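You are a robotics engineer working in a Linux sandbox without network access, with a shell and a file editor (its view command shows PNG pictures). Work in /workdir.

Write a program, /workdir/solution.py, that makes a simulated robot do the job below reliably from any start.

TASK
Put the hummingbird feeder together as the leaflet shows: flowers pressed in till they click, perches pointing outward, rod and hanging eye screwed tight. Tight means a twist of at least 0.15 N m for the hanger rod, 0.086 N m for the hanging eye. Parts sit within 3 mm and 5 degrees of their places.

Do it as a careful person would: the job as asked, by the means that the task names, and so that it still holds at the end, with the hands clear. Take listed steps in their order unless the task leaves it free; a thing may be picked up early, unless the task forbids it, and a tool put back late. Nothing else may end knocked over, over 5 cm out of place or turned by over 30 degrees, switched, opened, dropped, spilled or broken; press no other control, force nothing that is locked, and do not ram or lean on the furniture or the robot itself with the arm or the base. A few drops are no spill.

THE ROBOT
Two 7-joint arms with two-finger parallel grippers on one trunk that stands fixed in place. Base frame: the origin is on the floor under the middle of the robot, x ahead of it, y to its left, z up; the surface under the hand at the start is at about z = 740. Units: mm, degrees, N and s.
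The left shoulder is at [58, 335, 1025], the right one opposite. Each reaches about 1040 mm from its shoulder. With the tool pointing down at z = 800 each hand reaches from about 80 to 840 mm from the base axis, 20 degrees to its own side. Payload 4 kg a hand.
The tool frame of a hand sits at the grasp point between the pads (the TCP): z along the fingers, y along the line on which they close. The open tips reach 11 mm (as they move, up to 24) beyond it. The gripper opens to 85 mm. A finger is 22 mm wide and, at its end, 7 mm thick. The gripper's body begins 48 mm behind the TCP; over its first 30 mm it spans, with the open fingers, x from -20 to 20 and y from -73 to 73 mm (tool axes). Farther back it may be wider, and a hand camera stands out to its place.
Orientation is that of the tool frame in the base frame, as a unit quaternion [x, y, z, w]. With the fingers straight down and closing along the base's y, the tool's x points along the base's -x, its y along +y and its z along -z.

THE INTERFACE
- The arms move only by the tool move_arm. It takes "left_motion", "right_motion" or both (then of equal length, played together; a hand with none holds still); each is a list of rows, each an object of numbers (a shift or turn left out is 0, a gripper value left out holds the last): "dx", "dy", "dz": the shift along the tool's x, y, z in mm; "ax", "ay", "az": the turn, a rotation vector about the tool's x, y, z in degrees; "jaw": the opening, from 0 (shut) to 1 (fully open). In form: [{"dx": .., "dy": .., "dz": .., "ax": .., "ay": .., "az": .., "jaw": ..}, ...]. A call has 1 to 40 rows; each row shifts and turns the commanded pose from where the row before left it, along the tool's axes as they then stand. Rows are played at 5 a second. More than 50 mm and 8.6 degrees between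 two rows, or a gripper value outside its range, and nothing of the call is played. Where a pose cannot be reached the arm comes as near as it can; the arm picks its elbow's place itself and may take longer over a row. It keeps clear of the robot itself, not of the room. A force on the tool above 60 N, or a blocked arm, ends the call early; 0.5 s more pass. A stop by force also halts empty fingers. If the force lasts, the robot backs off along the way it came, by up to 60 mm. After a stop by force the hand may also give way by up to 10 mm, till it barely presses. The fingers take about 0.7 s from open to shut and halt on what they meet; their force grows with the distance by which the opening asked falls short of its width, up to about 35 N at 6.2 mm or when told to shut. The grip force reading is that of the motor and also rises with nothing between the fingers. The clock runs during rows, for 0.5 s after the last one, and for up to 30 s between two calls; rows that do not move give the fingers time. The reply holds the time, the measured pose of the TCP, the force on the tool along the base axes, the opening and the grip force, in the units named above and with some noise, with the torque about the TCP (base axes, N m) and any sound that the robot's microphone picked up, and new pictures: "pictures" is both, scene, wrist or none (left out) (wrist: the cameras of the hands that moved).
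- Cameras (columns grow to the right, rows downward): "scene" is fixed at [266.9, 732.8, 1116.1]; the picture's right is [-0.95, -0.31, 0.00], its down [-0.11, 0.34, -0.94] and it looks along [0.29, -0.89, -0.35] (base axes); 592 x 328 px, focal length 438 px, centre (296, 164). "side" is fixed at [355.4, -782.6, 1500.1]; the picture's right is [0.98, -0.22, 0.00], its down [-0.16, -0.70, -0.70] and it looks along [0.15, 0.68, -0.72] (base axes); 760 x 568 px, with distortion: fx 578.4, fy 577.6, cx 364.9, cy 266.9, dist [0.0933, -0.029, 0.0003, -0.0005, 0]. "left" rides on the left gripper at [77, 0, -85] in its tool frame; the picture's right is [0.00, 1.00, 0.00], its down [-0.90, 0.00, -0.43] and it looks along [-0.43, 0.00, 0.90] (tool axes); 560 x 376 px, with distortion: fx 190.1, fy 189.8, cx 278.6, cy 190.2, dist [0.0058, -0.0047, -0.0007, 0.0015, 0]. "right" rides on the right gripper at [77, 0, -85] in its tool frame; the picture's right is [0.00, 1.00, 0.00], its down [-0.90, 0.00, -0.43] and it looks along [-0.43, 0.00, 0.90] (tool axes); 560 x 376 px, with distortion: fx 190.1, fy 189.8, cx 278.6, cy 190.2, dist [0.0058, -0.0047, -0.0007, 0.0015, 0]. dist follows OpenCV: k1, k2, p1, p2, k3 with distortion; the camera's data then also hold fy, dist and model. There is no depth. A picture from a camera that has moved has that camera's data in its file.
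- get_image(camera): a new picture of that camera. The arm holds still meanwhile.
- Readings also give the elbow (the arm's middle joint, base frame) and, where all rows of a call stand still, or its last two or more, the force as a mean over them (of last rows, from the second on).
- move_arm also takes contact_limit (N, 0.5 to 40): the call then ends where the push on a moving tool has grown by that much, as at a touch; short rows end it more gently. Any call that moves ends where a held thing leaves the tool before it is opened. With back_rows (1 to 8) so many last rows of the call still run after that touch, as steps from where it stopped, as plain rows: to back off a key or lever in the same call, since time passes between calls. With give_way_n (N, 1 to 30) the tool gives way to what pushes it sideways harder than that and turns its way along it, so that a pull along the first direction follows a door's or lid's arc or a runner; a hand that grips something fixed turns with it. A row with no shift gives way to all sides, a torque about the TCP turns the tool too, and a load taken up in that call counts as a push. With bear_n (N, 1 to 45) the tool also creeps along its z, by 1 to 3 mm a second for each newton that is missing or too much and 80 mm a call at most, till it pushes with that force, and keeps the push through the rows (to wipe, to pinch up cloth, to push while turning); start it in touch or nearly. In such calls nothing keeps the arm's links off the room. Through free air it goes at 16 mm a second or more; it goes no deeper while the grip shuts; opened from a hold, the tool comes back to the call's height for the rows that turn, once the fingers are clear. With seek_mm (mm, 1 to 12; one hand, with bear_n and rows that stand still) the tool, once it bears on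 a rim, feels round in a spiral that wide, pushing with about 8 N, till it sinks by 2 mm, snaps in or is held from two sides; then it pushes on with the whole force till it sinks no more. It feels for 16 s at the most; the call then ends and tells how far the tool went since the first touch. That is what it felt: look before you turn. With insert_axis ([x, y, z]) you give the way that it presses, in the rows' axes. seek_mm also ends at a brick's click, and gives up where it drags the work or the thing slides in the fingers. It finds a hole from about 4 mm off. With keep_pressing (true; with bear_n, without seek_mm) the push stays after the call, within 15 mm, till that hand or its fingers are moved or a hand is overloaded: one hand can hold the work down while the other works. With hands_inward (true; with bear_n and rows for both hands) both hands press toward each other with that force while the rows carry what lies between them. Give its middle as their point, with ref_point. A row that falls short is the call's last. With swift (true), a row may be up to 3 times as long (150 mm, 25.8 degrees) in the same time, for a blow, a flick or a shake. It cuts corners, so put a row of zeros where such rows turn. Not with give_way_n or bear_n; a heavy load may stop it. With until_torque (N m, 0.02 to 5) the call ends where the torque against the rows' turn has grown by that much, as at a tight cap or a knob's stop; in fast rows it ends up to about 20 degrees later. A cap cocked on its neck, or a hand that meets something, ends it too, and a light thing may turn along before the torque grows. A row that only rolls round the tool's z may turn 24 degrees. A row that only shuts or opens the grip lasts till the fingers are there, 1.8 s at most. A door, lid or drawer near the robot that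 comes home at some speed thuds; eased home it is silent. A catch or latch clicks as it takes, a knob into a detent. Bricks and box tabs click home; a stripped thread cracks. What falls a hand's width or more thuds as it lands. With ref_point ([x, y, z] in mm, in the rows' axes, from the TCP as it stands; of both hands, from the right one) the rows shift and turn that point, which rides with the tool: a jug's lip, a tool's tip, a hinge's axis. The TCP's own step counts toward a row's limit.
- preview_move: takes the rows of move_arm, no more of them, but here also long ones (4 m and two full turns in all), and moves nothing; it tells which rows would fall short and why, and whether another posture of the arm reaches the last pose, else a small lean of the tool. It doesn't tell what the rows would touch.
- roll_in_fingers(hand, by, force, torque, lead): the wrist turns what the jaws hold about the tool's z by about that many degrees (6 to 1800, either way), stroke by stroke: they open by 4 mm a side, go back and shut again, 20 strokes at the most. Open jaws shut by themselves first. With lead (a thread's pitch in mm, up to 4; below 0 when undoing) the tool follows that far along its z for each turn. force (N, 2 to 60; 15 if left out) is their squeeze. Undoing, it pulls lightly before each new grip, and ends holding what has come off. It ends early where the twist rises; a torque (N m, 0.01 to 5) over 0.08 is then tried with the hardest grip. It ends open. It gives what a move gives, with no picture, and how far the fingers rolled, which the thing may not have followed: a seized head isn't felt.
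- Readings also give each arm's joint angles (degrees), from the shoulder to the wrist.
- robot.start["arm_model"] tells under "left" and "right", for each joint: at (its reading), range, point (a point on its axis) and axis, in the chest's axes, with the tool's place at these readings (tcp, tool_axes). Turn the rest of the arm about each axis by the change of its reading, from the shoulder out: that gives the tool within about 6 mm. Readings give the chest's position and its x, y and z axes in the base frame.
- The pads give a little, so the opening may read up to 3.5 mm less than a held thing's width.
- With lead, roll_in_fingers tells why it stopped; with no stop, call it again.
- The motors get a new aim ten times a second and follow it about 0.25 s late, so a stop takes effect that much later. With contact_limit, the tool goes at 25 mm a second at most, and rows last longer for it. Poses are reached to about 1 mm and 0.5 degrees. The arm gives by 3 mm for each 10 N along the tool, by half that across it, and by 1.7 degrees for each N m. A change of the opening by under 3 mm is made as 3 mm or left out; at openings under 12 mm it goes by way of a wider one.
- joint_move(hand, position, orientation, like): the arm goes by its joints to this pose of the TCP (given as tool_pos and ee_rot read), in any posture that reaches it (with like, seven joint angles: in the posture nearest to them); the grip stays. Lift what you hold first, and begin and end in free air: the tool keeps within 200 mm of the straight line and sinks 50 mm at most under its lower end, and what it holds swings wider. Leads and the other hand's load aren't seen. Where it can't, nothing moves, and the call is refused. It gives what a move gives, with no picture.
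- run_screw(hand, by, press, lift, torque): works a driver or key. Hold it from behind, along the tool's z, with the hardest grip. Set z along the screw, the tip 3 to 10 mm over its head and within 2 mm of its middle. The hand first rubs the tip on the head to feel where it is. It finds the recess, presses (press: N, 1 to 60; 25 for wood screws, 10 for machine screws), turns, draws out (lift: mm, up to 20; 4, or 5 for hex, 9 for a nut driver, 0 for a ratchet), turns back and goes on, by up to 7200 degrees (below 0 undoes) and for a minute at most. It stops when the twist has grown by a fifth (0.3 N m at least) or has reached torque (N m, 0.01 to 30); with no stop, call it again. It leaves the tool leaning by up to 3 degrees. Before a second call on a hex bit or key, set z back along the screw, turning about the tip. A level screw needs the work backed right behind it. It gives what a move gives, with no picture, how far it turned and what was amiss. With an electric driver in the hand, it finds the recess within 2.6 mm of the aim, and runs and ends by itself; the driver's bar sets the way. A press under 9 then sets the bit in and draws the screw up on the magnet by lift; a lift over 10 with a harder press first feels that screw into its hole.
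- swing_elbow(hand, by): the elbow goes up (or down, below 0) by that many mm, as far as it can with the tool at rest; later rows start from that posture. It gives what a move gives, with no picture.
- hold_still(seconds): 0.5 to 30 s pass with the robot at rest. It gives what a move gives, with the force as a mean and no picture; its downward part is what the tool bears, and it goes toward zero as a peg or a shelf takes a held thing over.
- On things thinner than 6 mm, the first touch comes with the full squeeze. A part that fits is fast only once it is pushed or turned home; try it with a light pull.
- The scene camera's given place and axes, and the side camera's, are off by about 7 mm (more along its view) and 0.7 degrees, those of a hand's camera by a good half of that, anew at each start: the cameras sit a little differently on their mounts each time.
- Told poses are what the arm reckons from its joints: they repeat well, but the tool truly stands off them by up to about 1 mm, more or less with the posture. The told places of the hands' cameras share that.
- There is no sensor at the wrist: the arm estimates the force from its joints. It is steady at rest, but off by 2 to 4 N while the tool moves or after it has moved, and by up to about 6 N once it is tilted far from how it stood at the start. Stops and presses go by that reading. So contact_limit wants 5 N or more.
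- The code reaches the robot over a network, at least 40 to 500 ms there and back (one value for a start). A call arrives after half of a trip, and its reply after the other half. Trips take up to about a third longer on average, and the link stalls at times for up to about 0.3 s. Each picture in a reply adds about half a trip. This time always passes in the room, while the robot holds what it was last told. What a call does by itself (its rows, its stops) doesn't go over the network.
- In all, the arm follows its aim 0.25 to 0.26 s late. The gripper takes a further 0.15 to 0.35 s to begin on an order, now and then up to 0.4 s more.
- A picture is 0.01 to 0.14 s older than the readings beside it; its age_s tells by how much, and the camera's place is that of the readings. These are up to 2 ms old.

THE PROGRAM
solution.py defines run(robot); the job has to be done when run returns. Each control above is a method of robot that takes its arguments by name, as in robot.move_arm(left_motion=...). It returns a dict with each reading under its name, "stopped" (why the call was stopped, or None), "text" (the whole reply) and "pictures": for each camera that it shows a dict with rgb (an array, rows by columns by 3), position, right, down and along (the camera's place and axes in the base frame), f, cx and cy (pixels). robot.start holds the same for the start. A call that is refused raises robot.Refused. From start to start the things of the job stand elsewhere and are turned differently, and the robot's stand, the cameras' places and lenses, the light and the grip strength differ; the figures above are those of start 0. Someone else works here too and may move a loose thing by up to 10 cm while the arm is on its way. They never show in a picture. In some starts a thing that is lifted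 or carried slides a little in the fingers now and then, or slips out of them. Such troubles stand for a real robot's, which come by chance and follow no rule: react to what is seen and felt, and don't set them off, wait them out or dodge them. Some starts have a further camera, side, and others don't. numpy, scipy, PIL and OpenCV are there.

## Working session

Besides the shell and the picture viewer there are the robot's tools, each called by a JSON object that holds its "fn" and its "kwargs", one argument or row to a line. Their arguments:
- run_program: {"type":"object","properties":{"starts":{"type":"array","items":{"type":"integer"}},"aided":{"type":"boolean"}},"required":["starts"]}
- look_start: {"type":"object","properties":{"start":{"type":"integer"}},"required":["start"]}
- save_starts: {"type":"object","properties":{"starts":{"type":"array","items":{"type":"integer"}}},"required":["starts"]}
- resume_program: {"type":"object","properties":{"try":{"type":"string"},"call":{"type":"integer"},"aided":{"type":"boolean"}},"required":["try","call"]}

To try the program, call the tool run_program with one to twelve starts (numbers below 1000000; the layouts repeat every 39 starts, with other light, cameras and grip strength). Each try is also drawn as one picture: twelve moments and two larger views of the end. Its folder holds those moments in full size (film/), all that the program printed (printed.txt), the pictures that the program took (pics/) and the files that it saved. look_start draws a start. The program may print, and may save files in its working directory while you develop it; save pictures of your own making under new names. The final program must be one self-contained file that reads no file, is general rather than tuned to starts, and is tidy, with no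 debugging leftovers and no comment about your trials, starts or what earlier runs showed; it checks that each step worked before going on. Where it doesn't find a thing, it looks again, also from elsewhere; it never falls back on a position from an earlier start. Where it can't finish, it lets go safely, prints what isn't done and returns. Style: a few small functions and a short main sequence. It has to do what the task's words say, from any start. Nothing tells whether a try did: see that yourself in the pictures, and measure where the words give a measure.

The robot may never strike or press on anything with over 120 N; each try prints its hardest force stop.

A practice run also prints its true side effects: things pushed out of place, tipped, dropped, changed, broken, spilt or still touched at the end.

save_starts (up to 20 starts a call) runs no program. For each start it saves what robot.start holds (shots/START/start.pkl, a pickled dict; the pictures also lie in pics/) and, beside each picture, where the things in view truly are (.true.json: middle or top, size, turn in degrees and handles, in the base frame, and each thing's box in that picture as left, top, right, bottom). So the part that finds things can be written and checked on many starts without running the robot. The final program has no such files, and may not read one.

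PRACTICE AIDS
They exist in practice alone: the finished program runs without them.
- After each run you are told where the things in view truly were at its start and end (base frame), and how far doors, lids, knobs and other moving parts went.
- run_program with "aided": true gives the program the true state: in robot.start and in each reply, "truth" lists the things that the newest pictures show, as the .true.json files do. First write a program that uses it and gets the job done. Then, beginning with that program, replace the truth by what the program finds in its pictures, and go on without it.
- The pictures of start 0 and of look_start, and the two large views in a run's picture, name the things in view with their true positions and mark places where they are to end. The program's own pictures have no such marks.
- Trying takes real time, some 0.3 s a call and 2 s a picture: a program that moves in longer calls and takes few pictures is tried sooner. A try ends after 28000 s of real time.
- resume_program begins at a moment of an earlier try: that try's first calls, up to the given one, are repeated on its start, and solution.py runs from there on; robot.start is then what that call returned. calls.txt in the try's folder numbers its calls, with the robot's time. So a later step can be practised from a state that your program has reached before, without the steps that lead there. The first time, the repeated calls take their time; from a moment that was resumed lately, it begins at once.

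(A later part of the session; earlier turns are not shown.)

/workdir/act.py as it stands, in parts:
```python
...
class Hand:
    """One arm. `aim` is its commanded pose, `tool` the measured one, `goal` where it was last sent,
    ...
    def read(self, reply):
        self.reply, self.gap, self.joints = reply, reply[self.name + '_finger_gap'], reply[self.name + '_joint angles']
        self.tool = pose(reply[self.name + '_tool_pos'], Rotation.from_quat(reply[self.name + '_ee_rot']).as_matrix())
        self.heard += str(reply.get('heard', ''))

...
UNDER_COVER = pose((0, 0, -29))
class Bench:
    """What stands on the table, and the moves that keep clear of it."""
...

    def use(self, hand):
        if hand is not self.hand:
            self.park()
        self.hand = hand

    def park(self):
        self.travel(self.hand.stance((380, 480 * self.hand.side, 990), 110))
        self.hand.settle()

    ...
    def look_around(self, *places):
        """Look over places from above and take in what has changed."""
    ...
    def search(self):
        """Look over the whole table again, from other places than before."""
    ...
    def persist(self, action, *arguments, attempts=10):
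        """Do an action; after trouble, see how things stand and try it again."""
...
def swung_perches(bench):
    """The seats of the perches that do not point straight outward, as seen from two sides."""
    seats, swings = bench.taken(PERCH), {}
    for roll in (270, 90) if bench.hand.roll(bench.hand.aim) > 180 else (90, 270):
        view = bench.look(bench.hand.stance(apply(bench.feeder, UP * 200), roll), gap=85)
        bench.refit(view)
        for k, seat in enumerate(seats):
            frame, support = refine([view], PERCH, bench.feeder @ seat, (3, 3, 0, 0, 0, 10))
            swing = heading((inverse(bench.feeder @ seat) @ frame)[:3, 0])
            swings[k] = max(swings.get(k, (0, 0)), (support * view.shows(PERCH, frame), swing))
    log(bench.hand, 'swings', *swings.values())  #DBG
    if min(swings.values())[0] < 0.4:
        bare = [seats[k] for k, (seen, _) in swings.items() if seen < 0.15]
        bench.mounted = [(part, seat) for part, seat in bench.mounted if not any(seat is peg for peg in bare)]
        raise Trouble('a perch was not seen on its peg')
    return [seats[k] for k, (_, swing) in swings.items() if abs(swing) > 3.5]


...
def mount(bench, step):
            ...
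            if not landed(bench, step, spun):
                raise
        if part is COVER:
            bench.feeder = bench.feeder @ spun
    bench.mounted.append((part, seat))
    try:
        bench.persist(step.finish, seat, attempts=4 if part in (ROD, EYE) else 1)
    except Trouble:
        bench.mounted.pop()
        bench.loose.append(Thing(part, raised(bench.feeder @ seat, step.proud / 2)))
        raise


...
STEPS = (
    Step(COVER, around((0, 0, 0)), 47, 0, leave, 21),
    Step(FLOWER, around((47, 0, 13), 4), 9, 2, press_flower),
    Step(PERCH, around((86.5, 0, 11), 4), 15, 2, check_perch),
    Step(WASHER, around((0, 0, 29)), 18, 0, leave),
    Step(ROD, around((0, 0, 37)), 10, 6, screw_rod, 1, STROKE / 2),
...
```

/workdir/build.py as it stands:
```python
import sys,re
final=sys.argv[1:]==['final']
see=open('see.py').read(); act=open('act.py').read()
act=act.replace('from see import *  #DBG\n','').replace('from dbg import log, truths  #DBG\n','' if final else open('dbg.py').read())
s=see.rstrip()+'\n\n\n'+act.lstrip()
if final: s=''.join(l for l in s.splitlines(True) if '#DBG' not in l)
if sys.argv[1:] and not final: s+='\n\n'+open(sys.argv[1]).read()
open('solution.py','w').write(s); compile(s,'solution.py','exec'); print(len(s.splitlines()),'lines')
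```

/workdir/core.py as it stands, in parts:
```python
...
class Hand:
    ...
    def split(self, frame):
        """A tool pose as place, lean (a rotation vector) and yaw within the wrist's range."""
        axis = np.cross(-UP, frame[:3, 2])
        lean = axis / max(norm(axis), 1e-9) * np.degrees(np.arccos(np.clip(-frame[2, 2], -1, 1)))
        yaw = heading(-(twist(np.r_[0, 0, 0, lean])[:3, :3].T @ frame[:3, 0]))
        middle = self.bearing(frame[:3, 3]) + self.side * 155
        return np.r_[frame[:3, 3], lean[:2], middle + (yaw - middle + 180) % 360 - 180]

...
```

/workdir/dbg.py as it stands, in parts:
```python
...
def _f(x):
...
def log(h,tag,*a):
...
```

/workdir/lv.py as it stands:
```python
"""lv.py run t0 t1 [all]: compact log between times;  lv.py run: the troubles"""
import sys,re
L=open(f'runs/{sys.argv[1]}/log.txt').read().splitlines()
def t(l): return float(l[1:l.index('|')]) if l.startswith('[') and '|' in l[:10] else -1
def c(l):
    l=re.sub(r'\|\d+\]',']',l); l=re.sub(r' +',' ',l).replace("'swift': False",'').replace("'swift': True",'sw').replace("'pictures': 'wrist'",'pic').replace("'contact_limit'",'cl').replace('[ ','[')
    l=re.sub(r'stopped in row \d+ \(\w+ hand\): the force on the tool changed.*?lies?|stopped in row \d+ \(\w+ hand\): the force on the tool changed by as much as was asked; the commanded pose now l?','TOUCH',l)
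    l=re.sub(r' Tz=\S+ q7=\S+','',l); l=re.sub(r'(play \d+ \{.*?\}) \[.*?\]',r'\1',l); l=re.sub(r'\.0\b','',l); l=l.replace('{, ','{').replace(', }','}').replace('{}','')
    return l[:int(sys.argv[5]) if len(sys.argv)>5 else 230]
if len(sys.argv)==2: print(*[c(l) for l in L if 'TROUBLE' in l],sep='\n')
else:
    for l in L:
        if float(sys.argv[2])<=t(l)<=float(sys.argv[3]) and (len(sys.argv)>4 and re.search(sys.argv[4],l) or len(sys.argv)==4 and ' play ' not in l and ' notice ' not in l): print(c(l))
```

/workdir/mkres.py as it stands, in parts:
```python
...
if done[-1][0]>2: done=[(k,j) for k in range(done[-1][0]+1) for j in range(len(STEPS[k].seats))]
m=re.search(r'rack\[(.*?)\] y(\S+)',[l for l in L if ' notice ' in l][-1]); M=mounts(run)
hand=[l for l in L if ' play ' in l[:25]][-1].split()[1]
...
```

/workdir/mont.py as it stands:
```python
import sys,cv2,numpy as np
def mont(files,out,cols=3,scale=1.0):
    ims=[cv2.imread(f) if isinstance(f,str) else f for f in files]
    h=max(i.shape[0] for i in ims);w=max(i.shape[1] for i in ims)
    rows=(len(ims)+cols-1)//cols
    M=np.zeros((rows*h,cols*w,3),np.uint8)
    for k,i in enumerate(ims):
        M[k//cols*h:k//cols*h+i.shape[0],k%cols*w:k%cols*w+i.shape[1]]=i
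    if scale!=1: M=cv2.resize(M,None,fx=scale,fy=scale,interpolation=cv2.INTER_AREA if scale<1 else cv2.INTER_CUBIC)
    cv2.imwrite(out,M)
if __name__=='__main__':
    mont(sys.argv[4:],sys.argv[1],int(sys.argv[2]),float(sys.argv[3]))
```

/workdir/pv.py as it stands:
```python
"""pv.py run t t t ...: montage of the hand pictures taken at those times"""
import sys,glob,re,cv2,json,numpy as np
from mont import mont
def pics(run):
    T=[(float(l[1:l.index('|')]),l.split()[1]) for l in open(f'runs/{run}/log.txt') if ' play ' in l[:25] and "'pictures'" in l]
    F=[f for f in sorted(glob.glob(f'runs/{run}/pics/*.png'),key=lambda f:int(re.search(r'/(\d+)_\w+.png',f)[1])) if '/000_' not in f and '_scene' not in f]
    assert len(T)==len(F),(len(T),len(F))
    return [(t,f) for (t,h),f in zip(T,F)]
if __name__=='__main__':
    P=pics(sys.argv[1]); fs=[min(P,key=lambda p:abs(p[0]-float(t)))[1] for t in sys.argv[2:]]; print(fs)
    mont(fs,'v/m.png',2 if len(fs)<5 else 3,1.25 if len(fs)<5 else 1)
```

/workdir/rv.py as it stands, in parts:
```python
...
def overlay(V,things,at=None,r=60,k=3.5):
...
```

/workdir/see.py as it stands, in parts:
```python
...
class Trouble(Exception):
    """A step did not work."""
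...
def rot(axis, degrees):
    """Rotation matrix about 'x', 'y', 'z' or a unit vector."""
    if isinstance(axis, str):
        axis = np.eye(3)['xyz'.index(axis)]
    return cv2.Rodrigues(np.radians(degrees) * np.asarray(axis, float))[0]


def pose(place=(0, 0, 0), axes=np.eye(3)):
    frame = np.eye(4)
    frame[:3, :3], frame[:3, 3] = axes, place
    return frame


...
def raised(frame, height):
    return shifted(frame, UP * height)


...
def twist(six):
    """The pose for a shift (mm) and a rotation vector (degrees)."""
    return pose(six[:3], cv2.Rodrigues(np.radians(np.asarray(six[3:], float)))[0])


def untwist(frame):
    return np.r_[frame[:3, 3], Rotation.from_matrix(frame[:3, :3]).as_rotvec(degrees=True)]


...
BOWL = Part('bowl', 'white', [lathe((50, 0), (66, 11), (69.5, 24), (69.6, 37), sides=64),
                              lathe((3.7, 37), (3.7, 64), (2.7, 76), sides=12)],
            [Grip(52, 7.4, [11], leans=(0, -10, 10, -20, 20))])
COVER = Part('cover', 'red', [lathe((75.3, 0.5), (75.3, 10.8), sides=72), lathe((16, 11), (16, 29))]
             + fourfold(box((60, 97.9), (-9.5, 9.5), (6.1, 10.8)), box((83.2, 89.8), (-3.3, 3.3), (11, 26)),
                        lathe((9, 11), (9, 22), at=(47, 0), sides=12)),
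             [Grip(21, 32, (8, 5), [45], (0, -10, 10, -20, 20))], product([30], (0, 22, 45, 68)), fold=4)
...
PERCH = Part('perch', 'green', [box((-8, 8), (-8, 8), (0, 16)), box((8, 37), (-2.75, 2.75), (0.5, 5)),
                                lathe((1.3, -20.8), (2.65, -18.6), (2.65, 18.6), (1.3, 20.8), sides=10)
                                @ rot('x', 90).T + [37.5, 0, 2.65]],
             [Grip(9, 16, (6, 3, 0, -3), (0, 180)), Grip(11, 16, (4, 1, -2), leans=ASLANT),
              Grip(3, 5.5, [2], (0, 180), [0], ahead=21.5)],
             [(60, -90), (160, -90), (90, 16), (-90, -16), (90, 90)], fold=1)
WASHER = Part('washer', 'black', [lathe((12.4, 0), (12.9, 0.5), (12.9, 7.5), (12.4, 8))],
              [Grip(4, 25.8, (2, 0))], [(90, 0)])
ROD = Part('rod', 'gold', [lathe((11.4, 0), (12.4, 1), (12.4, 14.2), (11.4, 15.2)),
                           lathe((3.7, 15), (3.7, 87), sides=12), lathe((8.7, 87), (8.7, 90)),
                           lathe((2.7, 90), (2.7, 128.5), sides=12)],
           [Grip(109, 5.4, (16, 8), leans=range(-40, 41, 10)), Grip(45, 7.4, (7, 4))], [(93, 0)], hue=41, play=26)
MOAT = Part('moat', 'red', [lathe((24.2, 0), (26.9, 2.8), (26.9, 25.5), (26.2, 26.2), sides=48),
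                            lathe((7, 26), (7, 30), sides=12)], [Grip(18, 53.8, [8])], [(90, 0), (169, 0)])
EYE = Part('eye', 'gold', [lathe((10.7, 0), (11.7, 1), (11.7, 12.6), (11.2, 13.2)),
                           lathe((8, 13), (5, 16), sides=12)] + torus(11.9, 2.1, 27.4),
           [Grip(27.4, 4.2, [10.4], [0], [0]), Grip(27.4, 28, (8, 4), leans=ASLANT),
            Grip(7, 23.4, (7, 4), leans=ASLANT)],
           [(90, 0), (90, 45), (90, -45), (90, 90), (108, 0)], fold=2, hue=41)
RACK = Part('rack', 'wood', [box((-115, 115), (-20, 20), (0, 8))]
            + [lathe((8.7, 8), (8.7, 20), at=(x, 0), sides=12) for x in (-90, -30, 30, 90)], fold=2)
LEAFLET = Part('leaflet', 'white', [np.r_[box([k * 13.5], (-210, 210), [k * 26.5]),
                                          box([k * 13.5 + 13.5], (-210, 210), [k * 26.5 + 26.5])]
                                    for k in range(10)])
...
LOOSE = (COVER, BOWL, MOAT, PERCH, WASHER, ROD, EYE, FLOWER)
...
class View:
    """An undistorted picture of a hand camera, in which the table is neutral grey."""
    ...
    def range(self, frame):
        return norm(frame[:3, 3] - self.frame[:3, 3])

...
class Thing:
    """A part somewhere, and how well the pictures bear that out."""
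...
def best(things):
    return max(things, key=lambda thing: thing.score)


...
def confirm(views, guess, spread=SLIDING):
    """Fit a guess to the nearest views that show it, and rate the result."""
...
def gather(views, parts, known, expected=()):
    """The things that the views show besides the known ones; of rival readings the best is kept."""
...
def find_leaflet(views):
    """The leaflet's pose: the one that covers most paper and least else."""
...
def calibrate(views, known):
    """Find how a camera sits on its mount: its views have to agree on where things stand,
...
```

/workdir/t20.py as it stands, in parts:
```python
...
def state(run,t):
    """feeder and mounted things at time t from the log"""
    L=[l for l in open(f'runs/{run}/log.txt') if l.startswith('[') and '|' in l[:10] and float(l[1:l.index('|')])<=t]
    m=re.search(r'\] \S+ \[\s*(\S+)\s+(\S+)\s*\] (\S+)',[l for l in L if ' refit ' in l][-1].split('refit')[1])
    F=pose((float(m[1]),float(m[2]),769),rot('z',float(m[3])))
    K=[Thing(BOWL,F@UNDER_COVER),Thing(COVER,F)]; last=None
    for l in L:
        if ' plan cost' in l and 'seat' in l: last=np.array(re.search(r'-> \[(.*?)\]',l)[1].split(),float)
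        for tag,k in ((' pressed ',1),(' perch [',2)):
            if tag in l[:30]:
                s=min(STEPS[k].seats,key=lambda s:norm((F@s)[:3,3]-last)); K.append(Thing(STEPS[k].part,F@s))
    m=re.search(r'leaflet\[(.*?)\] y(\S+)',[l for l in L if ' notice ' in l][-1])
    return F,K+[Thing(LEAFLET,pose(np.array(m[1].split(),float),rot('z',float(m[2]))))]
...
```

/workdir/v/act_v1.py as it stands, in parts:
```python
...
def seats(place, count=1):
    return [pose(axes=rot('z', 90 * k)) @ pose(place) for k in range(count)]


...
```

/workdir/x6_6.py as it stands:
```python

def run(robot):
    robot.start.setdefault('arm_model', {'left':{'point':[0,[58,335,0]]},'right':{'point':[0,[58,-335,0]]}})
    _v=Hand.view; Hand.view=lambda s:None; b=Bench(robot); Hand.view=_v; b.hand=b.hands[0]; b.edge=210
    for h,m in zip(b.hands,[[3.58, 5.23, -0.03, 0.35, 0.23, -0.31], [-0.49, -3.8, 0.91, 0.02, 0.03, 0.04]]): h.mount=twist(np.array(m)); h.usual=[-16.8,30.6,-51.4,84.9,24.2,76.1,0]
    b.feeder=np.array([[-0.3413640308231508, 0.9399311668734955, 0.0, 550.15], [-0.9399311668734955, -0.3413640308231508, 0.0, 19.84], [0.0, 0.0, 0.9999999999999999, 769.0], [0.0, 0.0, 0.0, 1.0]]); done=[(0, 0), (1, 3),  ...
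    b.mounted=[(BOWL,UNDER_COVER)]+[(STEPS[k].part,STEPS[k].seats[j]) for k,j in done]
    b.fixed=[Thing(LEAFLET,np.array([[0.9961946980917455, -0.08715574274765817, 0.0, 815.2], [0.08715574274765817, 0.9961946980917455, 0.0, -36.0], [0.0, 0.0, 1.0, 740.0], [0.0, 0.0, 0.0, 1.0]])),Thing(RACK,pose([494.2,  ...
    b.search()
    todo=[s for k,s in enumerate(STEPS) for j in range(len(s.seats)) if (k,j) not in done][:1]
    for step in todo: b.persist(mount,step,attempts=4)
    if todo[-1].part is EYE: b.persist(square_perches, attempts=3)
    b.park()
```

```bash
cd /workdir; ls runs/044_start214; ls runs/044_start214/film | head -20; grep -h " swings " runs/03[0-6]*/log.txt runs/04[02]*/log.txt | wc -l; python - <<'E'
import glob,re,numpy as np
E=[]
for f in sorted(glob.glob('runs/0[234]*/log.txt')):
    L=open(f).read().splitlines(); last=None; row=[]
    for l in L:
        if ' refit ' in l and 'TRUE' in l: last=eval(re.search(r'perch (\[.*?\])',l)[1])
        if ' swings ' in l and last and len(last)==4:
            m=[float(b) for a,b in re.findall(r'\[(\S+); (\S+)\]',l)]
            E.append(np.sort(m)-np.sort(last)); row.append((np.sort(m).round(1).tolist(),sorted(last)))
    if len(row)>1: print(f,*row,sep='\n   ')
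E=np.array(E); print(len(E),E.mean(),E.std(),np.percentile(E,[1,5,50,95,99]))
E
```

```text
calls.txt
film
film.png
pics
printed.txt
solution.py
00_0s.png
01_38s.png
02_92s.png
03_140s.png
04_176s.png
05_250s.png
06_313s.png
07_452s.png
08_561s.png
09_780s.png
10_915s.png
11_1048s.png
18
runs/020_start11/log.txt
   ([5.8, 6.0, 6.2, 7.1], [6.0, 7.0, 7.0, 7.0])
   ([-1.0, -0.7, -0.4, -0.4], [-1.0, -1.0, -1.0, 0.0])
runs/020_start12/log.txt
   ([6.0, 6.3, 7.0, 7.2], [5.0, 6.0, 7.0, 7.0])
   ([-1.1, -0.9, -0.7, 0.1], [-1.0, 0.0, 0.0, 0.0])
runs/020_start13/log.txt
   ([6.2, 6.3, 7.1, 7.4], [7.0, 7.0, 7.0, 7.0])
   ([-0.5, -0.2, 0.0, 0.2], [0.0, 0.0, 0.0, 0.0])
runs/020_start14/log.txt
   ([6.8, 6.9, 7.2, 7.7], [7.0, 7.0, 7.0, 7.0])
   ([-0.3, -0.0, 0.1, 0.2], [0.0, 0.0, 0.0, 0.0])
runs/020_start15/log.txt
   ([7.0, 7.1, 7.2, 7.4], [7.0, 7.0, 7.0, 7.0])
   ([0.0, 0.1, 0.7, 1.0], [-1.0, -1.0, 0.0, 0.0])
runs/020_start17/log.txt
   ([6.6, 6.8, 6.8, 7.1], [6.0, 6.0, 7.0, 7.0])
   ([-1.6, -1.1, -0.6, 0.9], [-1.0, -1.0, 0.0, 1.0])
runs/020_start4/log.txt
   ([5.8, 6.4, 6.4, 6.5], [6.0, 6.0, 7.0, 7.0])
   ([-0.3, 0.1, 0.2, 1.3], [0.0, 0.0, 1.0, 1.0])
runs/023_start20/log.txt
   ([1.8, 3.4, 3.9, 4.8], [2.0, 3.0, 4.0, 5.0])
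   ([-0.5, -0.4, 1.6, 2.1], [-1.0, -1.0, 2.0, 2.0])
runs/023_start24/log.txt
   ([2.7, 2.9, 3.4, 4.8], [3.0, 4.0, 4.0, 4.0])
   ([0.4, 2.3, 3.6, 4.4], [-1.0, 3.0, 3.0, 4.0])
   ([-1.2, 2.2, 3.0, 3.8], [-1.0, 3.0, 3.0, 4.0])
   ([-0.6, 1.1, 1.9, 2.6], [-2.0, 0.0, 2.0, 2.0])
runs/023_start3/log.txt
   ([1.7, 1.7, 2.3, 3.6], [2.0, 2.0, 2.0, 2.0])
   ([0.3, 1.2, 1.4, 1.6], [-1.0, 1.0, 1.0, 2.0])
runs/025_start21/log.txt
   ([1.7, 2.4, 3.4, 3.8], [1.0, 2.0, 3.0, 3.0])
   ([0.2, 0.7, 2.4, 2.8], [0.0, 1.0, 2.0, 3.0])
runs/025_start25/log.txt
   ([2.0, 2.0, 2.5, 4.0], [2.0, 2.0, 3.0, 4.0])
   ([-0.6, 1.0, 2.3, 2.5], [0.0, 2.0, 2.0, 3.0])
runs/025_start38/log.txt
   ([2.6, 3.2, 3.4, 3.9], [2.0, 2.0, 3.0, 4.0])
   ([1.8, 2.6, 2.9, 3.7], [1.0, 2.0, 2.0, 3.0])
   ([1.5, 2.3, 2.8, 3.9], [1.0, 2.0, 2.0, 3.0])
   ([0.1, 1.9, 2.2, 3.3], [-1.0, 1.0, 2.0, 2.0])
runs/026_start27/log.txt
   ([-4.1, -3.8, -3.7, -2.3], [-5.0, -5.0, -5.0, -3.0])
   ([-2.2, -0.5, 0.5, 1.1], [-2.0, 0.0, 0.0, 1.0])
runs/027_start41/log.txt
   ([1.2, 2.4, 2.7, 3.5], [2.0, 2.0, 3.0, 4.0])
   ([1.0, 1.1, 1.8, 2.5], [1.0, 2.0, 2.0, 4.0])
runs/027_start45/log.txt
   ([2.8, 2.9, 3.5, 4.1], [3.0, 3.0, 4.0, 4.0])
   ([-0.3, 2.0, 3.2, 3.2], [-1.0, 2.0, 2.0, 3.0])
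runs/027_start54/log.txt
   ([1.4, 2.7, 2.9, 4.3], [2.0, 2.0, 2.0, 3.0])
   ([0.7, 1.4, 2.0, 2.6], [0.0, 2.0, 2.0, 2.0])
runs/027_start73/log.txt
   ([1.8, 1.9, 3.7, 3.8], [3.0, 3.0, 4.0, 4.0])
   ([-1.8, -0.1, 2.1, 2.9], [-1.0, -1.0, 2.0, 3.0])
runs/027_start75/log.txt
   ([2.2, 2.9, 3.8, 3.9], [3.0, 3.0, 4.0, 5.0])
   ([-0.8, 0.8, 2.5, 3.1], [0.0, 0.0, 3.0, 3.0])
runs/028_start26/log.txt
   ([2.4, 3.1, 3.4, 3.7], [3.0, 3.0, 4.0, 4.0])
   ([-0.4, 2.4, 2.7, 3.1], [-1.0, 2.0, 2.0, 3.0])
runs/028_start40/log.txt
   ([0.0, 0.9, 1.3, 3.3], [-27.0, 1.0, 2.0, 3.0])
   ([0.0, 1.1, 1.3, 3.2], [-27.0, 1.0, 2.0, 3.0])
   ([0.0, 1.4, 1.5, 3.3], [-27.0, 1.0, 2.0, 3.0])
runs/032_start47/log.txt
   ([2.3, 2.6, 3.1, 4.0], [3.0, 4.0, 4.0, 4.0])
   ([1.7, 1.9, 2.9, 4.6], [-1.0, 2.0, 3.0, 3.0])
   ([0.7, 2.3, 2.5, 2.7], [-1.0, 2.0, 3.0, 3.0])
runs/036_start145/log.txt
   ([1.7, 2.6, 3.8, 4.3], [1.0, 3.0, 4.0, 5.0])
   ([-0.7, 0.1, 1.2, 4.0], [0.0, 0.0, 2.0, 4.0])
   ([-1.4, 0.2, 1.6, 3.0], [0.0, 0.0, 2.0, 4.0])
84 0.2228571428571429 2.633876859863644 [-1.4    -1.095  -0.005   1.155   2.3465]
```

View /workdir/runs/044_start214/film.png

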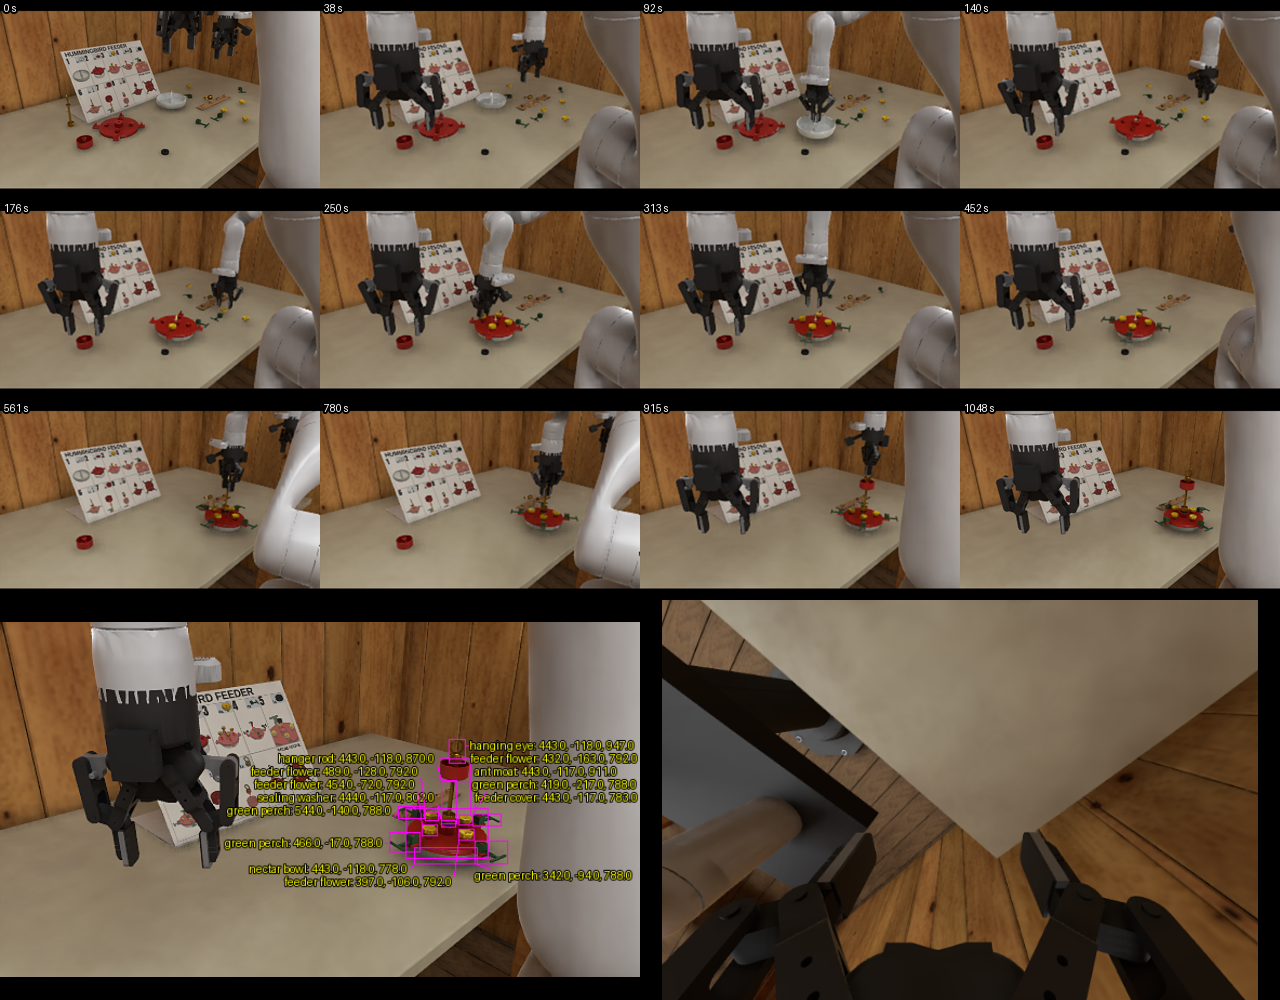

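```bash
cd /workdir && cat > t38.py <<'E'
from act import *
from dbg import _f
import glob,json,re,sys
np.set_printoptions(precision=1,suppress=True,linewidth=200)
def load(run):
    F=sorted((f for f in glob.glob(f'runs/{run}/pics/*.png') if re.search('left|right',f[-10:])),key=lambda f:int(re.search(r'/(\d+)_\w+.png',f)[1]))
    return F,[json.load(open(f[:-4]+'.json')) for f in F]
def view(f,M=np.eye(4),gap=85):
    p=json.load(open(f[:-4]+'.json')); p['rgb']=cv2.imread(f)[...,::-1]; return View(p,M,gap)
if __name__=='__main__':
    F,J=load(sys.argv[1])
    for f,j in list(zip(F,J))[int(sys.argv[2]):int(sys.argv[3])]: print(f.split('/')[-1],np.round(j['position']))
E
python t38.py 044_start214 85 150 | paste - - -; sed -n 150,200p runs/044_start214/calls.txt | paste - - - - -
```

```text
289_left.png [479. -52. 979.]	298_left.png [479. -53. 979.]	308_left.png [479. -52. 979.]
318_left.png [480. -52. 977.]	327_left.png [479. -52. 977.]	337_left.png [ 496. -179.  991.]
339_left.png [711. 269. 942.]	340_left.png [713. 350. 932.]	344_left.png [ 518.  -91. 1067.]
349_right.png [ 570. -180.  931.]	350_right.png [ 753. -336.  931.]	351_right.png [ 696. -173.  870.]
359_right.png [432.  98. 942.]	360_right.png [481. 165. 930.]	364_right.png [ 385.  -74. 1079.]
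368_right.png [ 435.  -44. 1056.]	369_right.png [ 492.  -60. 1056.]	371_right.png [ 521. -111. 1057.]
372_right.png [ 506. -168. 1056.]	373_right.png [ 454. -197. 1056.]	377_right.png [ 436.  -45. 1057.]
381_right.png [ 494.  -60. 1055.]	382_right.png [ 522. -112. 1054.]	383_right.png [ 505. -169. 1054.]
387_right.png [ 385.  -72. 1056.]	391_right.png [ 435.  -42. 1053.]	392_right.png [ 493.  -58. 1053.]
394_right.png [ 522. -110. 1053.]	395_right.png [ 506. -168. 1052.]	396_right.png [ 454. -197. 1052.]
400_right.png [ 435.  -43. 1057.]	404_right.png [ 492.  -58. 1054.]	405_right.png [ 521. -110. 1054.]
406_right.png [ 505. -167. 1054.]	410_right.png [ 383.  -71. 1057.]	414_right.png [ 435.  -41. 1056.]
415_right.png [ 492.  -57. 1055.]	416_right.png [ 522. -109. 1055.]	418_right.png [ 505. -166. 1055.]
419_right.png [ 453. -196. 1054.]	423_right.png [ 434.  -41. 1057.]	427_right.png [ 491.  -56. 1054.]
428_right.png [ 520. -107. 1054.]	429_right.png [ 504. -165. 1054.]	433_right.png [ 382.  -71. 1057.]
437_right.png [ 433.  -40. 1055.]	438_right.png [ 489.  -56. 1053.]	442_right.png [ 509.  -78. 1083.]
445_right.png [ 480. -184. 1093.]	446_right.png [ 404.  -49. 1054.]	447_right.png [ 416. -229. 1036.]
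452_right.png [ 480. -183. 1095.]	453_right.png [ 404.  -50. 1054.]	
150 403.9 s move_arm	151 406.9 s move_arm	152 409.6 s move_arm	153 412.2 s move_arm	154 415.2 s move_arm
155 417.6 s swing_elbow	156 420.4 s move_arm	157 423.3 s move_arm	158 451.5 s move_arm	159 454.4 s move_arm
160 456.2 s move_arm	161 457.8 s move_arm	162 459.2 s move_arm	163 462.4 s move_arm	164 464.0 s move_arm
165 465.8 s move_arm	166 468.4 s move_arm	167 471.1 s move_arm	168 473.4 s move_arm	169 475.4 s move_arm
170 478.2 s move_arm	171 481.7 s move_arm	172 483.6 s move_arm	173 487.1 s move_arm	174 488.7 s move_arm
175 490.1 s move_arm	176 494.2 s move_arm	177 495.9 s move_arm	178 498.1 s move_arm	179 499.9 s move_arm
180 504.1 s move_arm	181 506.1 s move_arm	182 508.9 s move_arm	183 514.1 s move_arm	184 515.7 s move_arm
185 519.7 s move_arm	186 521.5 s move_arm	187 523.1 s move_arm	188 525.5 s move_arm	189 527.3 s move_arm
190 529.8 s move_arm	191 532.5 s move_arm	192 534.1 s move_arm	193 537.6 s move_arm	194 539.2 s move_arm
195 540.8 s move_arm	196 542.2 s move_arm	197 550.2 s move_arm	198 551.4 s move_arm	199 552.7 s move_arm
200 554.1 s move_arm				
```

```bash
cd /workdir && python t38.py 044_start214 48 86 | paste - - -; sed -n 128,150p runs/044_start214/calls.txt | paste - - - - -; python - <<'E'
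from t38 import *
F,J=load('044_start214'); print(len(F),[f.split('/')[-1] for f in F[:16]])
E
```

```text
158_right.png [606. -71. 903.]	161_right.png [582. -29. 976.]	162_right.png [ 630. -454.  944.]
163_right.png [ 579. -515.  935.]	168_right.png [664. 152. 933.]	171_right.png [665. 152. 903.]
174_right.png [623. 129. 976.]	177_left.png [ 514.  109. 1004.]	179_left.png [ 608.   45. 1004.]
180_left.png [ 664.  144. 1004.]	181_left.png [ 560.  191. 1004.]	182_left.png [ 773.  434. 1025.]
183_left.png [ 434.  425. 1074.]	185_right.png [ 514. -108. 1005.]	186_right.png [ 607.  -45. 1006.]
188_right.png [ 663. -144. 1005.]	189_right.png [ 560. -190. 1006.]	191_right.png [ 773. -435. 1026.]
192_right.png [ 433. -424. 1075.]	195_left.png [525.  -6. 943.]	202_left.png [ 503.   59. 1024.]
203_left.png [ 544.   52. 1024.]	205_left.png [ 489.   83. 1024.]	207_left.png [ 519.  110. 1024.]
208_left.png [526. 120. 905.]	209_left.png [500. 194. 895.]	213_left.png [ 515. -132.  944.]
217_left.png [ 712.  325. 1023.]	219_left.png [757. 430. 968.]	226_left.png [ 434.  187. 1025.]
227_left.png [ 518.  178. 1016.]	232_left.png [ 480.  -53. 1036.]	240_left.png [476. -52. 998.]
250_left.png [476. -51. 982.]	260_left.png [476. -51. 980.]	269_left.png [476. -51. 979.]
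279_left.png [477. -51. 980.]	289_left.png [479. -52. 979.]	
128 334.6 s move_arm	129 336.0 s move_arm	130 337.8 s move_arm	131 343.3 s move_arm	132 345.1 s move_arm
133 348.2 s move_arm	134 350.1 s move_arm	135 351.7 s move_arm	136 358.1 s move_arm	137 359.8 s move_arm
138 361.3 s move_arm	139 362.3 s move_arm	140 364.1 s move_arm	141 365.7 s move_arm	142 367.7 s move_arm
143 384.8 s move_arm	144 387.9 s move_arm	145 390.6 s move_arm	146 393.2 s move_arm	147 396.3 s move_arm
148 399.3 s move_arm	149 402.3 s move_arm	150 403.9 s move_arm		
138 ['000_left.png', '000_right.png', '005_left.png', '006_left.png', '007_left.png', '009_left.png', '012_left.png', '013_left.png', '016_right.png', '017_right.png', '019_right.png', '022_right.png', '023_right.png', '025_right.png', '026_right.png', '028_right.png']
```

```bash
cd /workdir && cat > t39.py <<'E'
from t38 import *
from rv import overlay
F,J=load('044_start214')
V={h:[view(f) for f in F[:14] if h in f] for h in ('left','right')}
every=V['left']+V['right']; K=[Thing(LEAFLET,find_leaflet(every))]
M={h:calibrate(V[h],K) for h in V}; print([untwist(m) for m in M.values()])
K=[Thing(LEAFLET,find_leaflet(every))]
print(_f([t for t in gather(every,LOOSE,K) if t.part is WASHER]))
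S=[view(f,M[f.split('_')[-1][:-4]]) for f in F[55:67]]
import pickle; pickle.dump(M,open('v/M214.pkl','wb'))
c=best(t for t in gather(S,(COVER,),K)); print(_f(c))
import itertools
cov=best(confirm(S,Thing(COVER,pose((x,y,769),rot('z',a)))) for x,y in [(590,60),(600,50),(580,50),(600,70)] for a in range(0,90,15)); print(_f(cov))
Fd=cov.frame; K+=[Thing(BOWL,Fd@UNDER_COVER),Thing(COVER,Fd)]+[Thing(s.part,Fd@q) for s in STEPS[1:3] for q in s.seats]
T=gather(S,(MOAT,WASHER,ROD,EYE),K); print(_f(T))
cv2.imwrite('v/m.png',np.vstack([np.hstack([overlay([v],T+K[2:3],Fd[:3,3],r=110,k=1.7) for v in S[i:i+4]]) for i in (0,6)]))
E
python t39.py
```

```text
[array([-0.43,  1.13,  3.48, -0.32,  0.28, -0.07]), array([5.74, 3.76, 2.17, 0.05, 0.39, 0.21])]Traceback (most recent call last):
  File "/workdir/t39.py", line 8, in <module>
    print(_f([t for t in gather(every,LOOSE,K) if t.part is WASHER]))
          ^^
NameError: name '_f' is not defined
```

View /workdir/v/m.png

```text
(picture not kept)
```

```bash
cd /workdir && sed -i 's/^from rv import overlay/from rv import overlay, _f/' t39.py && sed -i 's/\[(590,60),(600,50),(580,50),(600,70)\]/[c.middle[:2]]/' t39.py && python t39.py
```

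```text
[array([-0.43,  1.13,  3.48, -0.32,  0.28, -0.07]), array([5.74, 3.76, 2.17, 0.05, 0.39, 0.21])]
[washer[463.2 182.6 740. ] y1 t0 s0.91]
cover[525.1  71.  768.6] y-150 t1 s0.58
cover[525.1  71.1 769. ] y30 t0 s0.64
[moat[677.  350.8 740. ] y-0 t0 s1.00; washer[463.2 182.4 740. ] y-2 t0 s0.88; rod[843.5 322.5 740. ] y0 t0 s0.87; eye[ 628.7 -305.3  751.7] y153 t90 s0.77]
```

```bash
cd /workdir && tail -2 runs/043_start6/calls.txt; grep " mount \[" runs/042_start10/log.txt; grep " notice " runs/042_start10/log.txt | head -1 | sed 's/.*\[leaflet/leaflet/'; python - <<'E'
import re
a=open('x6_7.py').read().replace('def run(','def run7(').replace('attempts=4','attempts=6')
b=open('x6_6.py').read().replace('def run(','def run6(')
b=re.sub(r"b.feeder=np.array\(.*?\); done=(.*)\]\n",r"b.feeder=pose((355.1,186,769),rot('z',-124)); done=\1,(3,0)]\n",b)
b=b[:b.index('    b.search()')]+"    b.hand=b.hands[1]; b.search(); b.persist(square_perches,attempts=4); b.park()\n"
L=open('runs/042_start10/log.txt').read()
M=[[float(x) for x in m.split()] for m in re.findall(r' mount \[(.*?)\]',L)]
lf=re.search(r'leaflet\[(.*?)\] y(\S+)',L); rk=re.search(r'rack\[(.*?)\] y(\S+)',L)
c=f'''
def run10(robot):
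    robot.start.setdefault('arm_model', {{'left':{{'point':[0,[58,335,0]]}},'right':{{'point':[0,[58,-335,0]]}}}})
    _v=Hand.view; Hand.view=lambda s:None; b=Bench(robot); Hand.view=_v; b.hand=b.hands[0]; b.edge=210
    for h,m in zip(b.hands,{M}): h.mount=twist(np.array(m))
    b.feeder=pose((430,0,769)); b.mounted=[(BOWL,UNDER_COVER)]
    b.fixed=[Thing(LEAFLET,pose({list(map(float,lf[1].split()))},rot('z',{lf[2]}))),Thing(RACK,pose({list(map(float,rk[1].split()))},rot('z',{rk[2]})))]
    b.look_around(b.hand.aim[:3,3]); b.persist(mount,STEPS[0],attempts=4); b.park()
def run(robot):
    t=robot.start['clock']; (run10 if t<200 else run7 if t<600 else run6)(robot)
'''
open('x10.py','w').write(a+b+c); print(b)
E
python build.py x10.py
```

```text
354 980.8 s move_arm
355 983.8 s move_arm
[23.1|83] l mount [-0.37  2.28 -4.76 -0.06  0.01 -0.22]
[41.1|107] r mount [ 0.08 -0.06  6.41  0.04 -0.2  -0.11]
leaflet[847.2 -29.9 740. ] y6 t0 s1.00; rack[ 545.4 -228.7  740. ] y90 t0 s0.90]

def run6(robot):
    robot.start.setdefault('arm_model', {'left':{'point':[0,[58,335,0]]},'right':{'point':[0,[58,-335,0]]}})
    _v=Hand.view; Hand.view=lambda s:None; b=Bench(robot); Hand.view=_v; b.hand=b.hands[0]; b.edge=210
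    for h,m in zip(b.hands,[[3.58, 5.23, -0.03, 0.35, 0.23, -0.31], [-0.49, -3.8, 0.91, 0.02, 0.03, 0.04]]): h.mount=twist(np.array(m)); h.usual=[-16.8,30.6,-51.4,84.9,24.2,76.1,0]
    b.feeder=pose((355.1,186,769),rot('z',-124)); done=[(0, 0), (1, 3), (1, 1), (1, 2), (1, 0), (2, 0), (2, 3), (2, 2), (2, 1),(3,0)]
    b.mounted=[(BOWL,UNDER_COVER)]+[(STEPS[k].part,STEPS[k].seats[j]) for k,j in done]
    b.fixed=[Thing(LEAFLET,np.array([[0.9961946980917455, -0.08715574274765817, 0.0, 815.2], [0.08715574274765817, 0.9961946980917455, 0.0, -36.0], [0.0, 0.0, 1.0, 740.0], [0.0, 0.0, 0.0, 1.0]])),Thing(RACK,pose([494.2, -279.9, 740.0],rot('z',90)))]
    b.hand=b.hands[1]; b.search(); b.persist(square_perches,attempts=4); b.park()

1637 lines
```

{"fn": "resume_program", "kwargs": {
  "try": "043_start6",
  "call": 355,
  "aided": true
}}

```text
start 6: the program crashed; ended at 1071 s after 32 calls; force stops 0; side effects: none; picture: runs/045_start6/film.png
truly, at the start (base frame, mm): nectar bowl middle [587.0, 29.0, 778.0], turned -96.0 degrees; feeder cover middle [376.0, 114.0, 754.0], turned 144.0 degrees; green perch middle [650.0, 193.0, 748.0], turned 103.0 degrees; green perch middle [573.0, -150.0, 748.0], turned 142.0 degrees; green perch middle [395.0, -88.0, 748.0], turned -114.0 degrees; green perch middle [538.0, -469.0, 748.0], turned -160.0 degrees; sealing washer middle [380.0, 288.0, 744.0], turned -162.0 degrees; ant moat middle [464.0, 334.0, 755.0], turned -46.0 degrees; feeder flower middle [747.0, 23.0, 750.0], turned -130.0 degrees; feeder flower middle [476.0, -264.0, 758.0], turned -168.0 degrees; feeder flower middle [663.0, -121.0, 750.0], turned 78.0 degrees; feeder flower middle [384.0, -390.0, 750.0], turned 37.0 degrees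; hanger rod middle [669.0, 309.0, 804.0], turned -112.0 degrees; hanging eye middle [746.0, -261.0, 752.0], turned 54.0 degrees; feeder leaflet middle [907.0, -27.0, 873.0], turned -85.0 degrees
truly, at the end (base frame, mm): nectar bowl middle [356.0, 186.0, 778.0], turned -46.0 degrees; feeder cover middle [355.0, 186.0, 783.0], turned 101.0 degrees; green perch middle [409.0, 291.0, 745.0], turned -111.0 degrees; green perch middle [270.0, 244.0, 788.0], turned 143.0 degrees; green perch middle [296.0, 102.0, 788.0], turned -130.0 degrees; green perch middle [440.0, 129.0, 788.0], turned -34.0 degrees; sealing washer middle [356.0, 186.0, 802.0], turned -77.0 degrees; ant moat middle [464.0, 334.0, 755.0], turned -46.0 degrees; feeder flower middle [329.0, 147.0, 792.0], turned -129.0 degrees; feeder flower middle [381.0, 225.0, 792.0], turned 164.0 degrees; feeder flower middle [316.0, 212.0, 792.0], turned 91.0 degrees; feeder flower middle [394.0, 160.0, 792.0], turned 60.0 degrees; hanger rod middle [669.0, 309.0, 804.0], turned -112.0 degrees; hanging eye middle [746.0, -261.0, 752.0], turned 54.0 degrees
Trying again: a perch was not seen on its peg.
Trying again: a perch was not seen on its peg.
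Trying again: a perch was not seen on its peg.
Traceback (most recent call last):
  File "solution.py", line 1218, in persist
    return action(self, *arguments)
  File "solution.py", line 1528, in square_perches
    seats = swung_perches(bench)
  File "solution.py", line 1520, in swung_perches
    raise Trouble('a perch was not seen on its peg')
<run_path>.Trouble: a perch was not seen on its peg

The above exception was the direct cause of the following exception:

Traceback (most recent call last):
  File "solution.py", line 1637, in run
    t=robot.start['clock']; (run10 if t<200 else run7 if t<600 else run6)(robot)
                            ~~~~~~~~~~~~~~~~~~~~~~~~~~~~~~~~~~~~~~~~~~~~~^^^^^^^
  File "solution.py", line 1627, in run6
    b.hand=b.hands[1]; b.search(); b.persist(square_perches,attempts=4); b.park()
                                   ~~~~~~~~~^^^^^^^^^^^^^^^^^^^^^^^^^^^
  File "solution.py", line 1223, in persist
    raise Trouble(trouble) from trouble
<run_path>.Trouble: a perch was not seen on its peg
```

{"fn": "resume_program", "kwargs": {
  "try": "042_start10",
  "call": 36,
  "aided": true
}}

```text
start 10: the program ran to its end; ended at 160 s after 25 calls; force stops 0; side effects: none; picture: runs/046_start10/film.png
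truly, at the start (base frame, mm): nectar bowl middle [511.0, -29.0, 778.0], turned 87.0 degrees; feeder cover middle [566.0, 250.0, 754.0], turned -65.0 degrees; green perch middle [760.0, 96.0, 748.0], turned 146.0 degrees; green perch middle [451.0, -343.0, 748.0], turned 90.0 degrees; green perch middle [651.0, -309.0, 748.0], turned 83.0 degrees; green perch middle [485.0, -428.0, 748.0], turned -137.0 degrees; sealing washer middle [562.0, 78.0, 744.0], turned 118.0 degrees; ant moat middle [754.0, 439.0, 755.0], turned -52.0 degrees; feeder flower middle [481.0, -149.0, 750.0], turned 168.0 degrees; feeder flower middle [622.0, -108.0, 750.0], turned -119.0 degrees; feeder flower middle [723.0, -447.0, 750.0], turned -44.0 degrees; feeder flower middle [722.0, -75.0, 750.0], turned 72.0 degrees; hanger rod middle [826.0, 315.0, 804.0], turned -64.0 degrees; hanging eye middle [677.0, 107.0, 752.0], turned 62.0 degrees
truly, at the end (base frame, mm): nectar bowl middle [429.0, 1.0, 778.0], turned 86.0 degrees; feeder cover middle [430.0, 2.0, 783.0], turned -75.0 degrees; green perch middle [760.0, 96.0, 748.0], turned 146.0 degrees; green perch middle [451.0, -343.0, 748.0], turned 90.0 degrees; green perch middle [651.0, -309.0, 748.0], turned 83.0 degrees; green perch middle [485.0, -428.0, 748.0], turned -137.0 degrees; sealing washer middle [562.0, 78.0, 744.0], turned 118.0 degrees; ant moat middle [754.0, 439.0, 755.0], turned -52.0 degrees; feeder flower middle [481.0, -149.0, 750.0], turned 168.0 degrees; feeder flower middle [622.0, -108.0, 750.0], turned -119.0 degrees; feeder flower middle [723.0, -447.0, 750.0], turned -44.0 degrees; feeder flower middle [722.0, -75.0, 750.0], turned 72.0 degrees; hanger rod middle [826.0, 315.0, 804.0], turned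 -64.0 degrees; hanging eye middle [677.0, 107.0, 752.0], turned 62.0 degrees
```

{"fn": "resume_program", "kwargs": {
  "try": "042_start7",
  "call": 183,
  "aided": true
}}

```text
start 7: the program ran to its end; ended at 746 s after 88 calls; force stops 0; side effects: none; picture: runs/047_start7/film.png
truly, at the start (base frame, mm): nectar bowl middle [703.0, 53.0, 778.0], turned -71.0 degrees; feeder cover middle [501.0, 185.0, 754.0], turned 94.0 degrees; green perch middle [433.0, 20.0, 748.0], turned 175.0 degrees; green perch middle [691.0, -143.0, 748.0], turned 120.0 degrees; green perch middle [621.0, -325.0, 748.0], turned 121.0 degrees; green perch middle [713.0, -225.0, 748.0], turned 48.0 degrees; sealing washer middle [655.0, 223.0, 744.0], turned -115.0 degrees; ant moat middle [532.0, 419.0, 755.0], turned -143.0 degrees; feeder flower middle [588.0, -397.0, 750.0], turned -162.0 degrees; feeder flower middle [707.0, -330.0, 750.0], turned -1.0 degrees; feeder flower middle [352.0, -111.0, 750.0], turned -44.0 degrees; feeder flower middle [483.0, -274.0, 750.0], turned -162.0 degrees; hanger rod middle [642.0, 303.0, 804.0], turned -73.0 degrees; hanging eye middle [622.0, -81.0, 752.0], turned 176.0 degrees
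truly, at the end (base frame, mm): nectar bowl middle [520.0, 49.0, 778.0], turned -119.0 degrees; feeder cover middle [520.0, 49.0, 783.0], turned 65.0 degrees; green perch middle [424.0, 13.0, 788.0], turned -160.0 degrees; green perch middle [485.0, 145.0, 788.0], turned 110.0 degrees; green perch middle [556.0, -48.0, 788.0], turned -70.0 degrees; green perch middle [617.0, 84.0, 788.0], turned 20.0 degrees; sealing washer middle [520.0, 49.0, 802.0], turned 76.0 degrees; ant moat middle [532.0, 419.0, 755.0], turned -143.0 degrees; feeder flower middle [504.0, 93.0, 792.0], turned -85.0 degrees; feeder flower middle [476.0, 33.0, 792.0], turned 109.0 degrees; feeder flower middle [536.0, 5.0, 792.0], turned -18.0 degrees; feeder flower middle [564.0, 65.0, 792.0], turned -73.0 degrees; hanger rod middle [642.0, 303.0, 804.0], turned -73.0 degrees; hanging eye middle [622.0, -81.0, 752.0], turned 176.0 degrees
Trying again: found no way to take the washer.
Trying again: found no way to take the washer.
```

```bash
cd /workdir; python lv.py 045_start6 0 2000 'swings|TROUBLE' 250; python lv.py 047_start7 0 2000 'plan|rake|make way|TROUBLE|move feeder|inserted' 220; python pv.py 045_start6 $(python lv.py 045_start6 0 2000 ' refit ' 30 | head -2 | sed 's/^\[\([0-9.]*\)\].*/\1/')
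```

```text
[1033.7] r swings [1.00; -5.99] [0.94; -3.70] [0.26; 11.32] [1.00; -0.21]
[1033.7] r TROUBLE a perch was not seen on its peg 
[1046.1] r swings [1.00; -5.44] [0.96; -3.75] [0.28; 15.11] [1.00; -0.33]
[1046.1] r TROUBLE a perch was not seen on its peg 
[1058.6] r swings [0.99; -5.85] [0.96; -3.44] [0.28; 13.32] [1.00; -0.73]
[1058.6] r TROUBLE a perch was not seen on its peg 
[1071] r swings [1.00; -5.90] [0.97; -3.45] [0.25; 14.78] [1.00; -0.34]
[1071] r TROUBLE a perch was not seen on its peg 
[502.9] r plan None
[549.1] r plan None
[567.6] r rake washer[367.8 127.1 779.8] y-1 t0 s0.72 [38.84 21.65 14.8 ] TRUE cover [340, 162, 783] y9 t0 perch [0, 0, 0, 0] 
[574.7] r TROUBLE found no way to take the washer 
[581.3] r plan None
[625.5] r plan None
[625.5] r make way [] bowl[339.7 160.8 740. ] y-81 t0 s1.00
[625.5] r move feeder cost 2 left feeder[339.7 160.8 740. ] y-81 t0 s1.00 w6 hc0 lean 0 roll 101 -> [520. 50. 740.] t0 ground
[660] l TROUBLE found no way to take the washer 
[668.1] l plan None
[702.9] r plan cost 18.2 left washer[563.4 -6. 779.8] y2 t0 s0.48 w25.8 hc3.9 lean 10 roll 50 -> [520. 50. 798.] t0 seat MID [563. -6. 784.] TRUTH [([563, -6, 784], 66, 0)]
[727.5] l plan cost 14.2 left washer[563.7 -5.1 779.8] y0 t0 s0.73 w25.8 hc2.3 lean 10 roll 40 -> [520. 50. 798.] t0 seat MID [564. -5. 784.] TRUTH [([563, -6, 784], 66, 0)]
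[741.7] l inserted washer 0.40 [0. 0. 0.]
['runs/045_start6/pics/424_right.png', 'runs/045_start6/pics/425_right.png']
```

```bash
cd /workdir && python - <<'E'
s=open('act.py').read()
old=s[s.index("    if min(swings.values())[0] < 0.4:"):s.index("    return [seats[k] for k, (_, swing)")]
s=s.replace(old,'''    for k, (seen, _) in swings.items():
        if seen < 0.4:
            bench.doubt(PERCH, seats[k])
            raise Trouble('a perch was not seen on its peg')
''')
s=s.replace('''        bench.mounted.pop()
        bench.loose.append(Thing(part, raised(bench.feeder @ seat, step.proud / 2)))
''','''        bench.doubt(part, seat, step.proud / 2)
''')
s=s.replace('''    def use(self, hand):
''','''    def doubt(self, part, seat, proud=0):
        """Count a mounted part as loose again, until a look shows where it is."""
        self.mounted = [(other, place) for other, place in self.mounted if place is not seat]
        self.loose.append(Thing(part, raised(self.feeder @ seat, proud)))

    def use(self, hand):
''')
open('act.py','w').write(s)
x=open('x10.py').read().replace("b.hand=b.hands[1]; b.search(); b.persist(square_perches,attempts=4)","b.hand=b.hands[1]; b.persist(square_perches,attempts=5)")
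open('x10.py','w').write(x)
E
diff v/act_v9.py act.py; python build.py x10.py
```

```text
322a323,327
>     def doubt(self, part, seat, proud=0):
>         """Count a mounted part as loose again, until a look shows where it is."""
>         self.mounted = [(other, place) for other, place in self.mounted if place is not seat]
>         self.loose.append(Thing(part, raised(self.feeder @ seat, proud)))
> 
895,898c900,903
<     if min(swings.values())[0] < 0.4:
<         bare = [seats[k] for k, (seen, _) in swings.items() if seen < 0.15]
<         bench.mounted = [(part, seat) for part, seat in bench.mounted if not any(seat is peg for peg in bare)]
<         raise Trouble('a perch was not seen on its peg')
---
>     for k, (seen, _) in swings.items():
>         if seen < 0.4:
>             bench.doubt(PERCH, seats[k])
>             raise Trouble('a perch was not seen on its peg')
946,947c951
<         bench.mounted.pop()
<         bench.loose.append(Thing(part, raised(bench.feeder @ seat, step.proud / 2)))
---
>         bench.doubt(part, seat, step.proud / 2)
1641 lines
```

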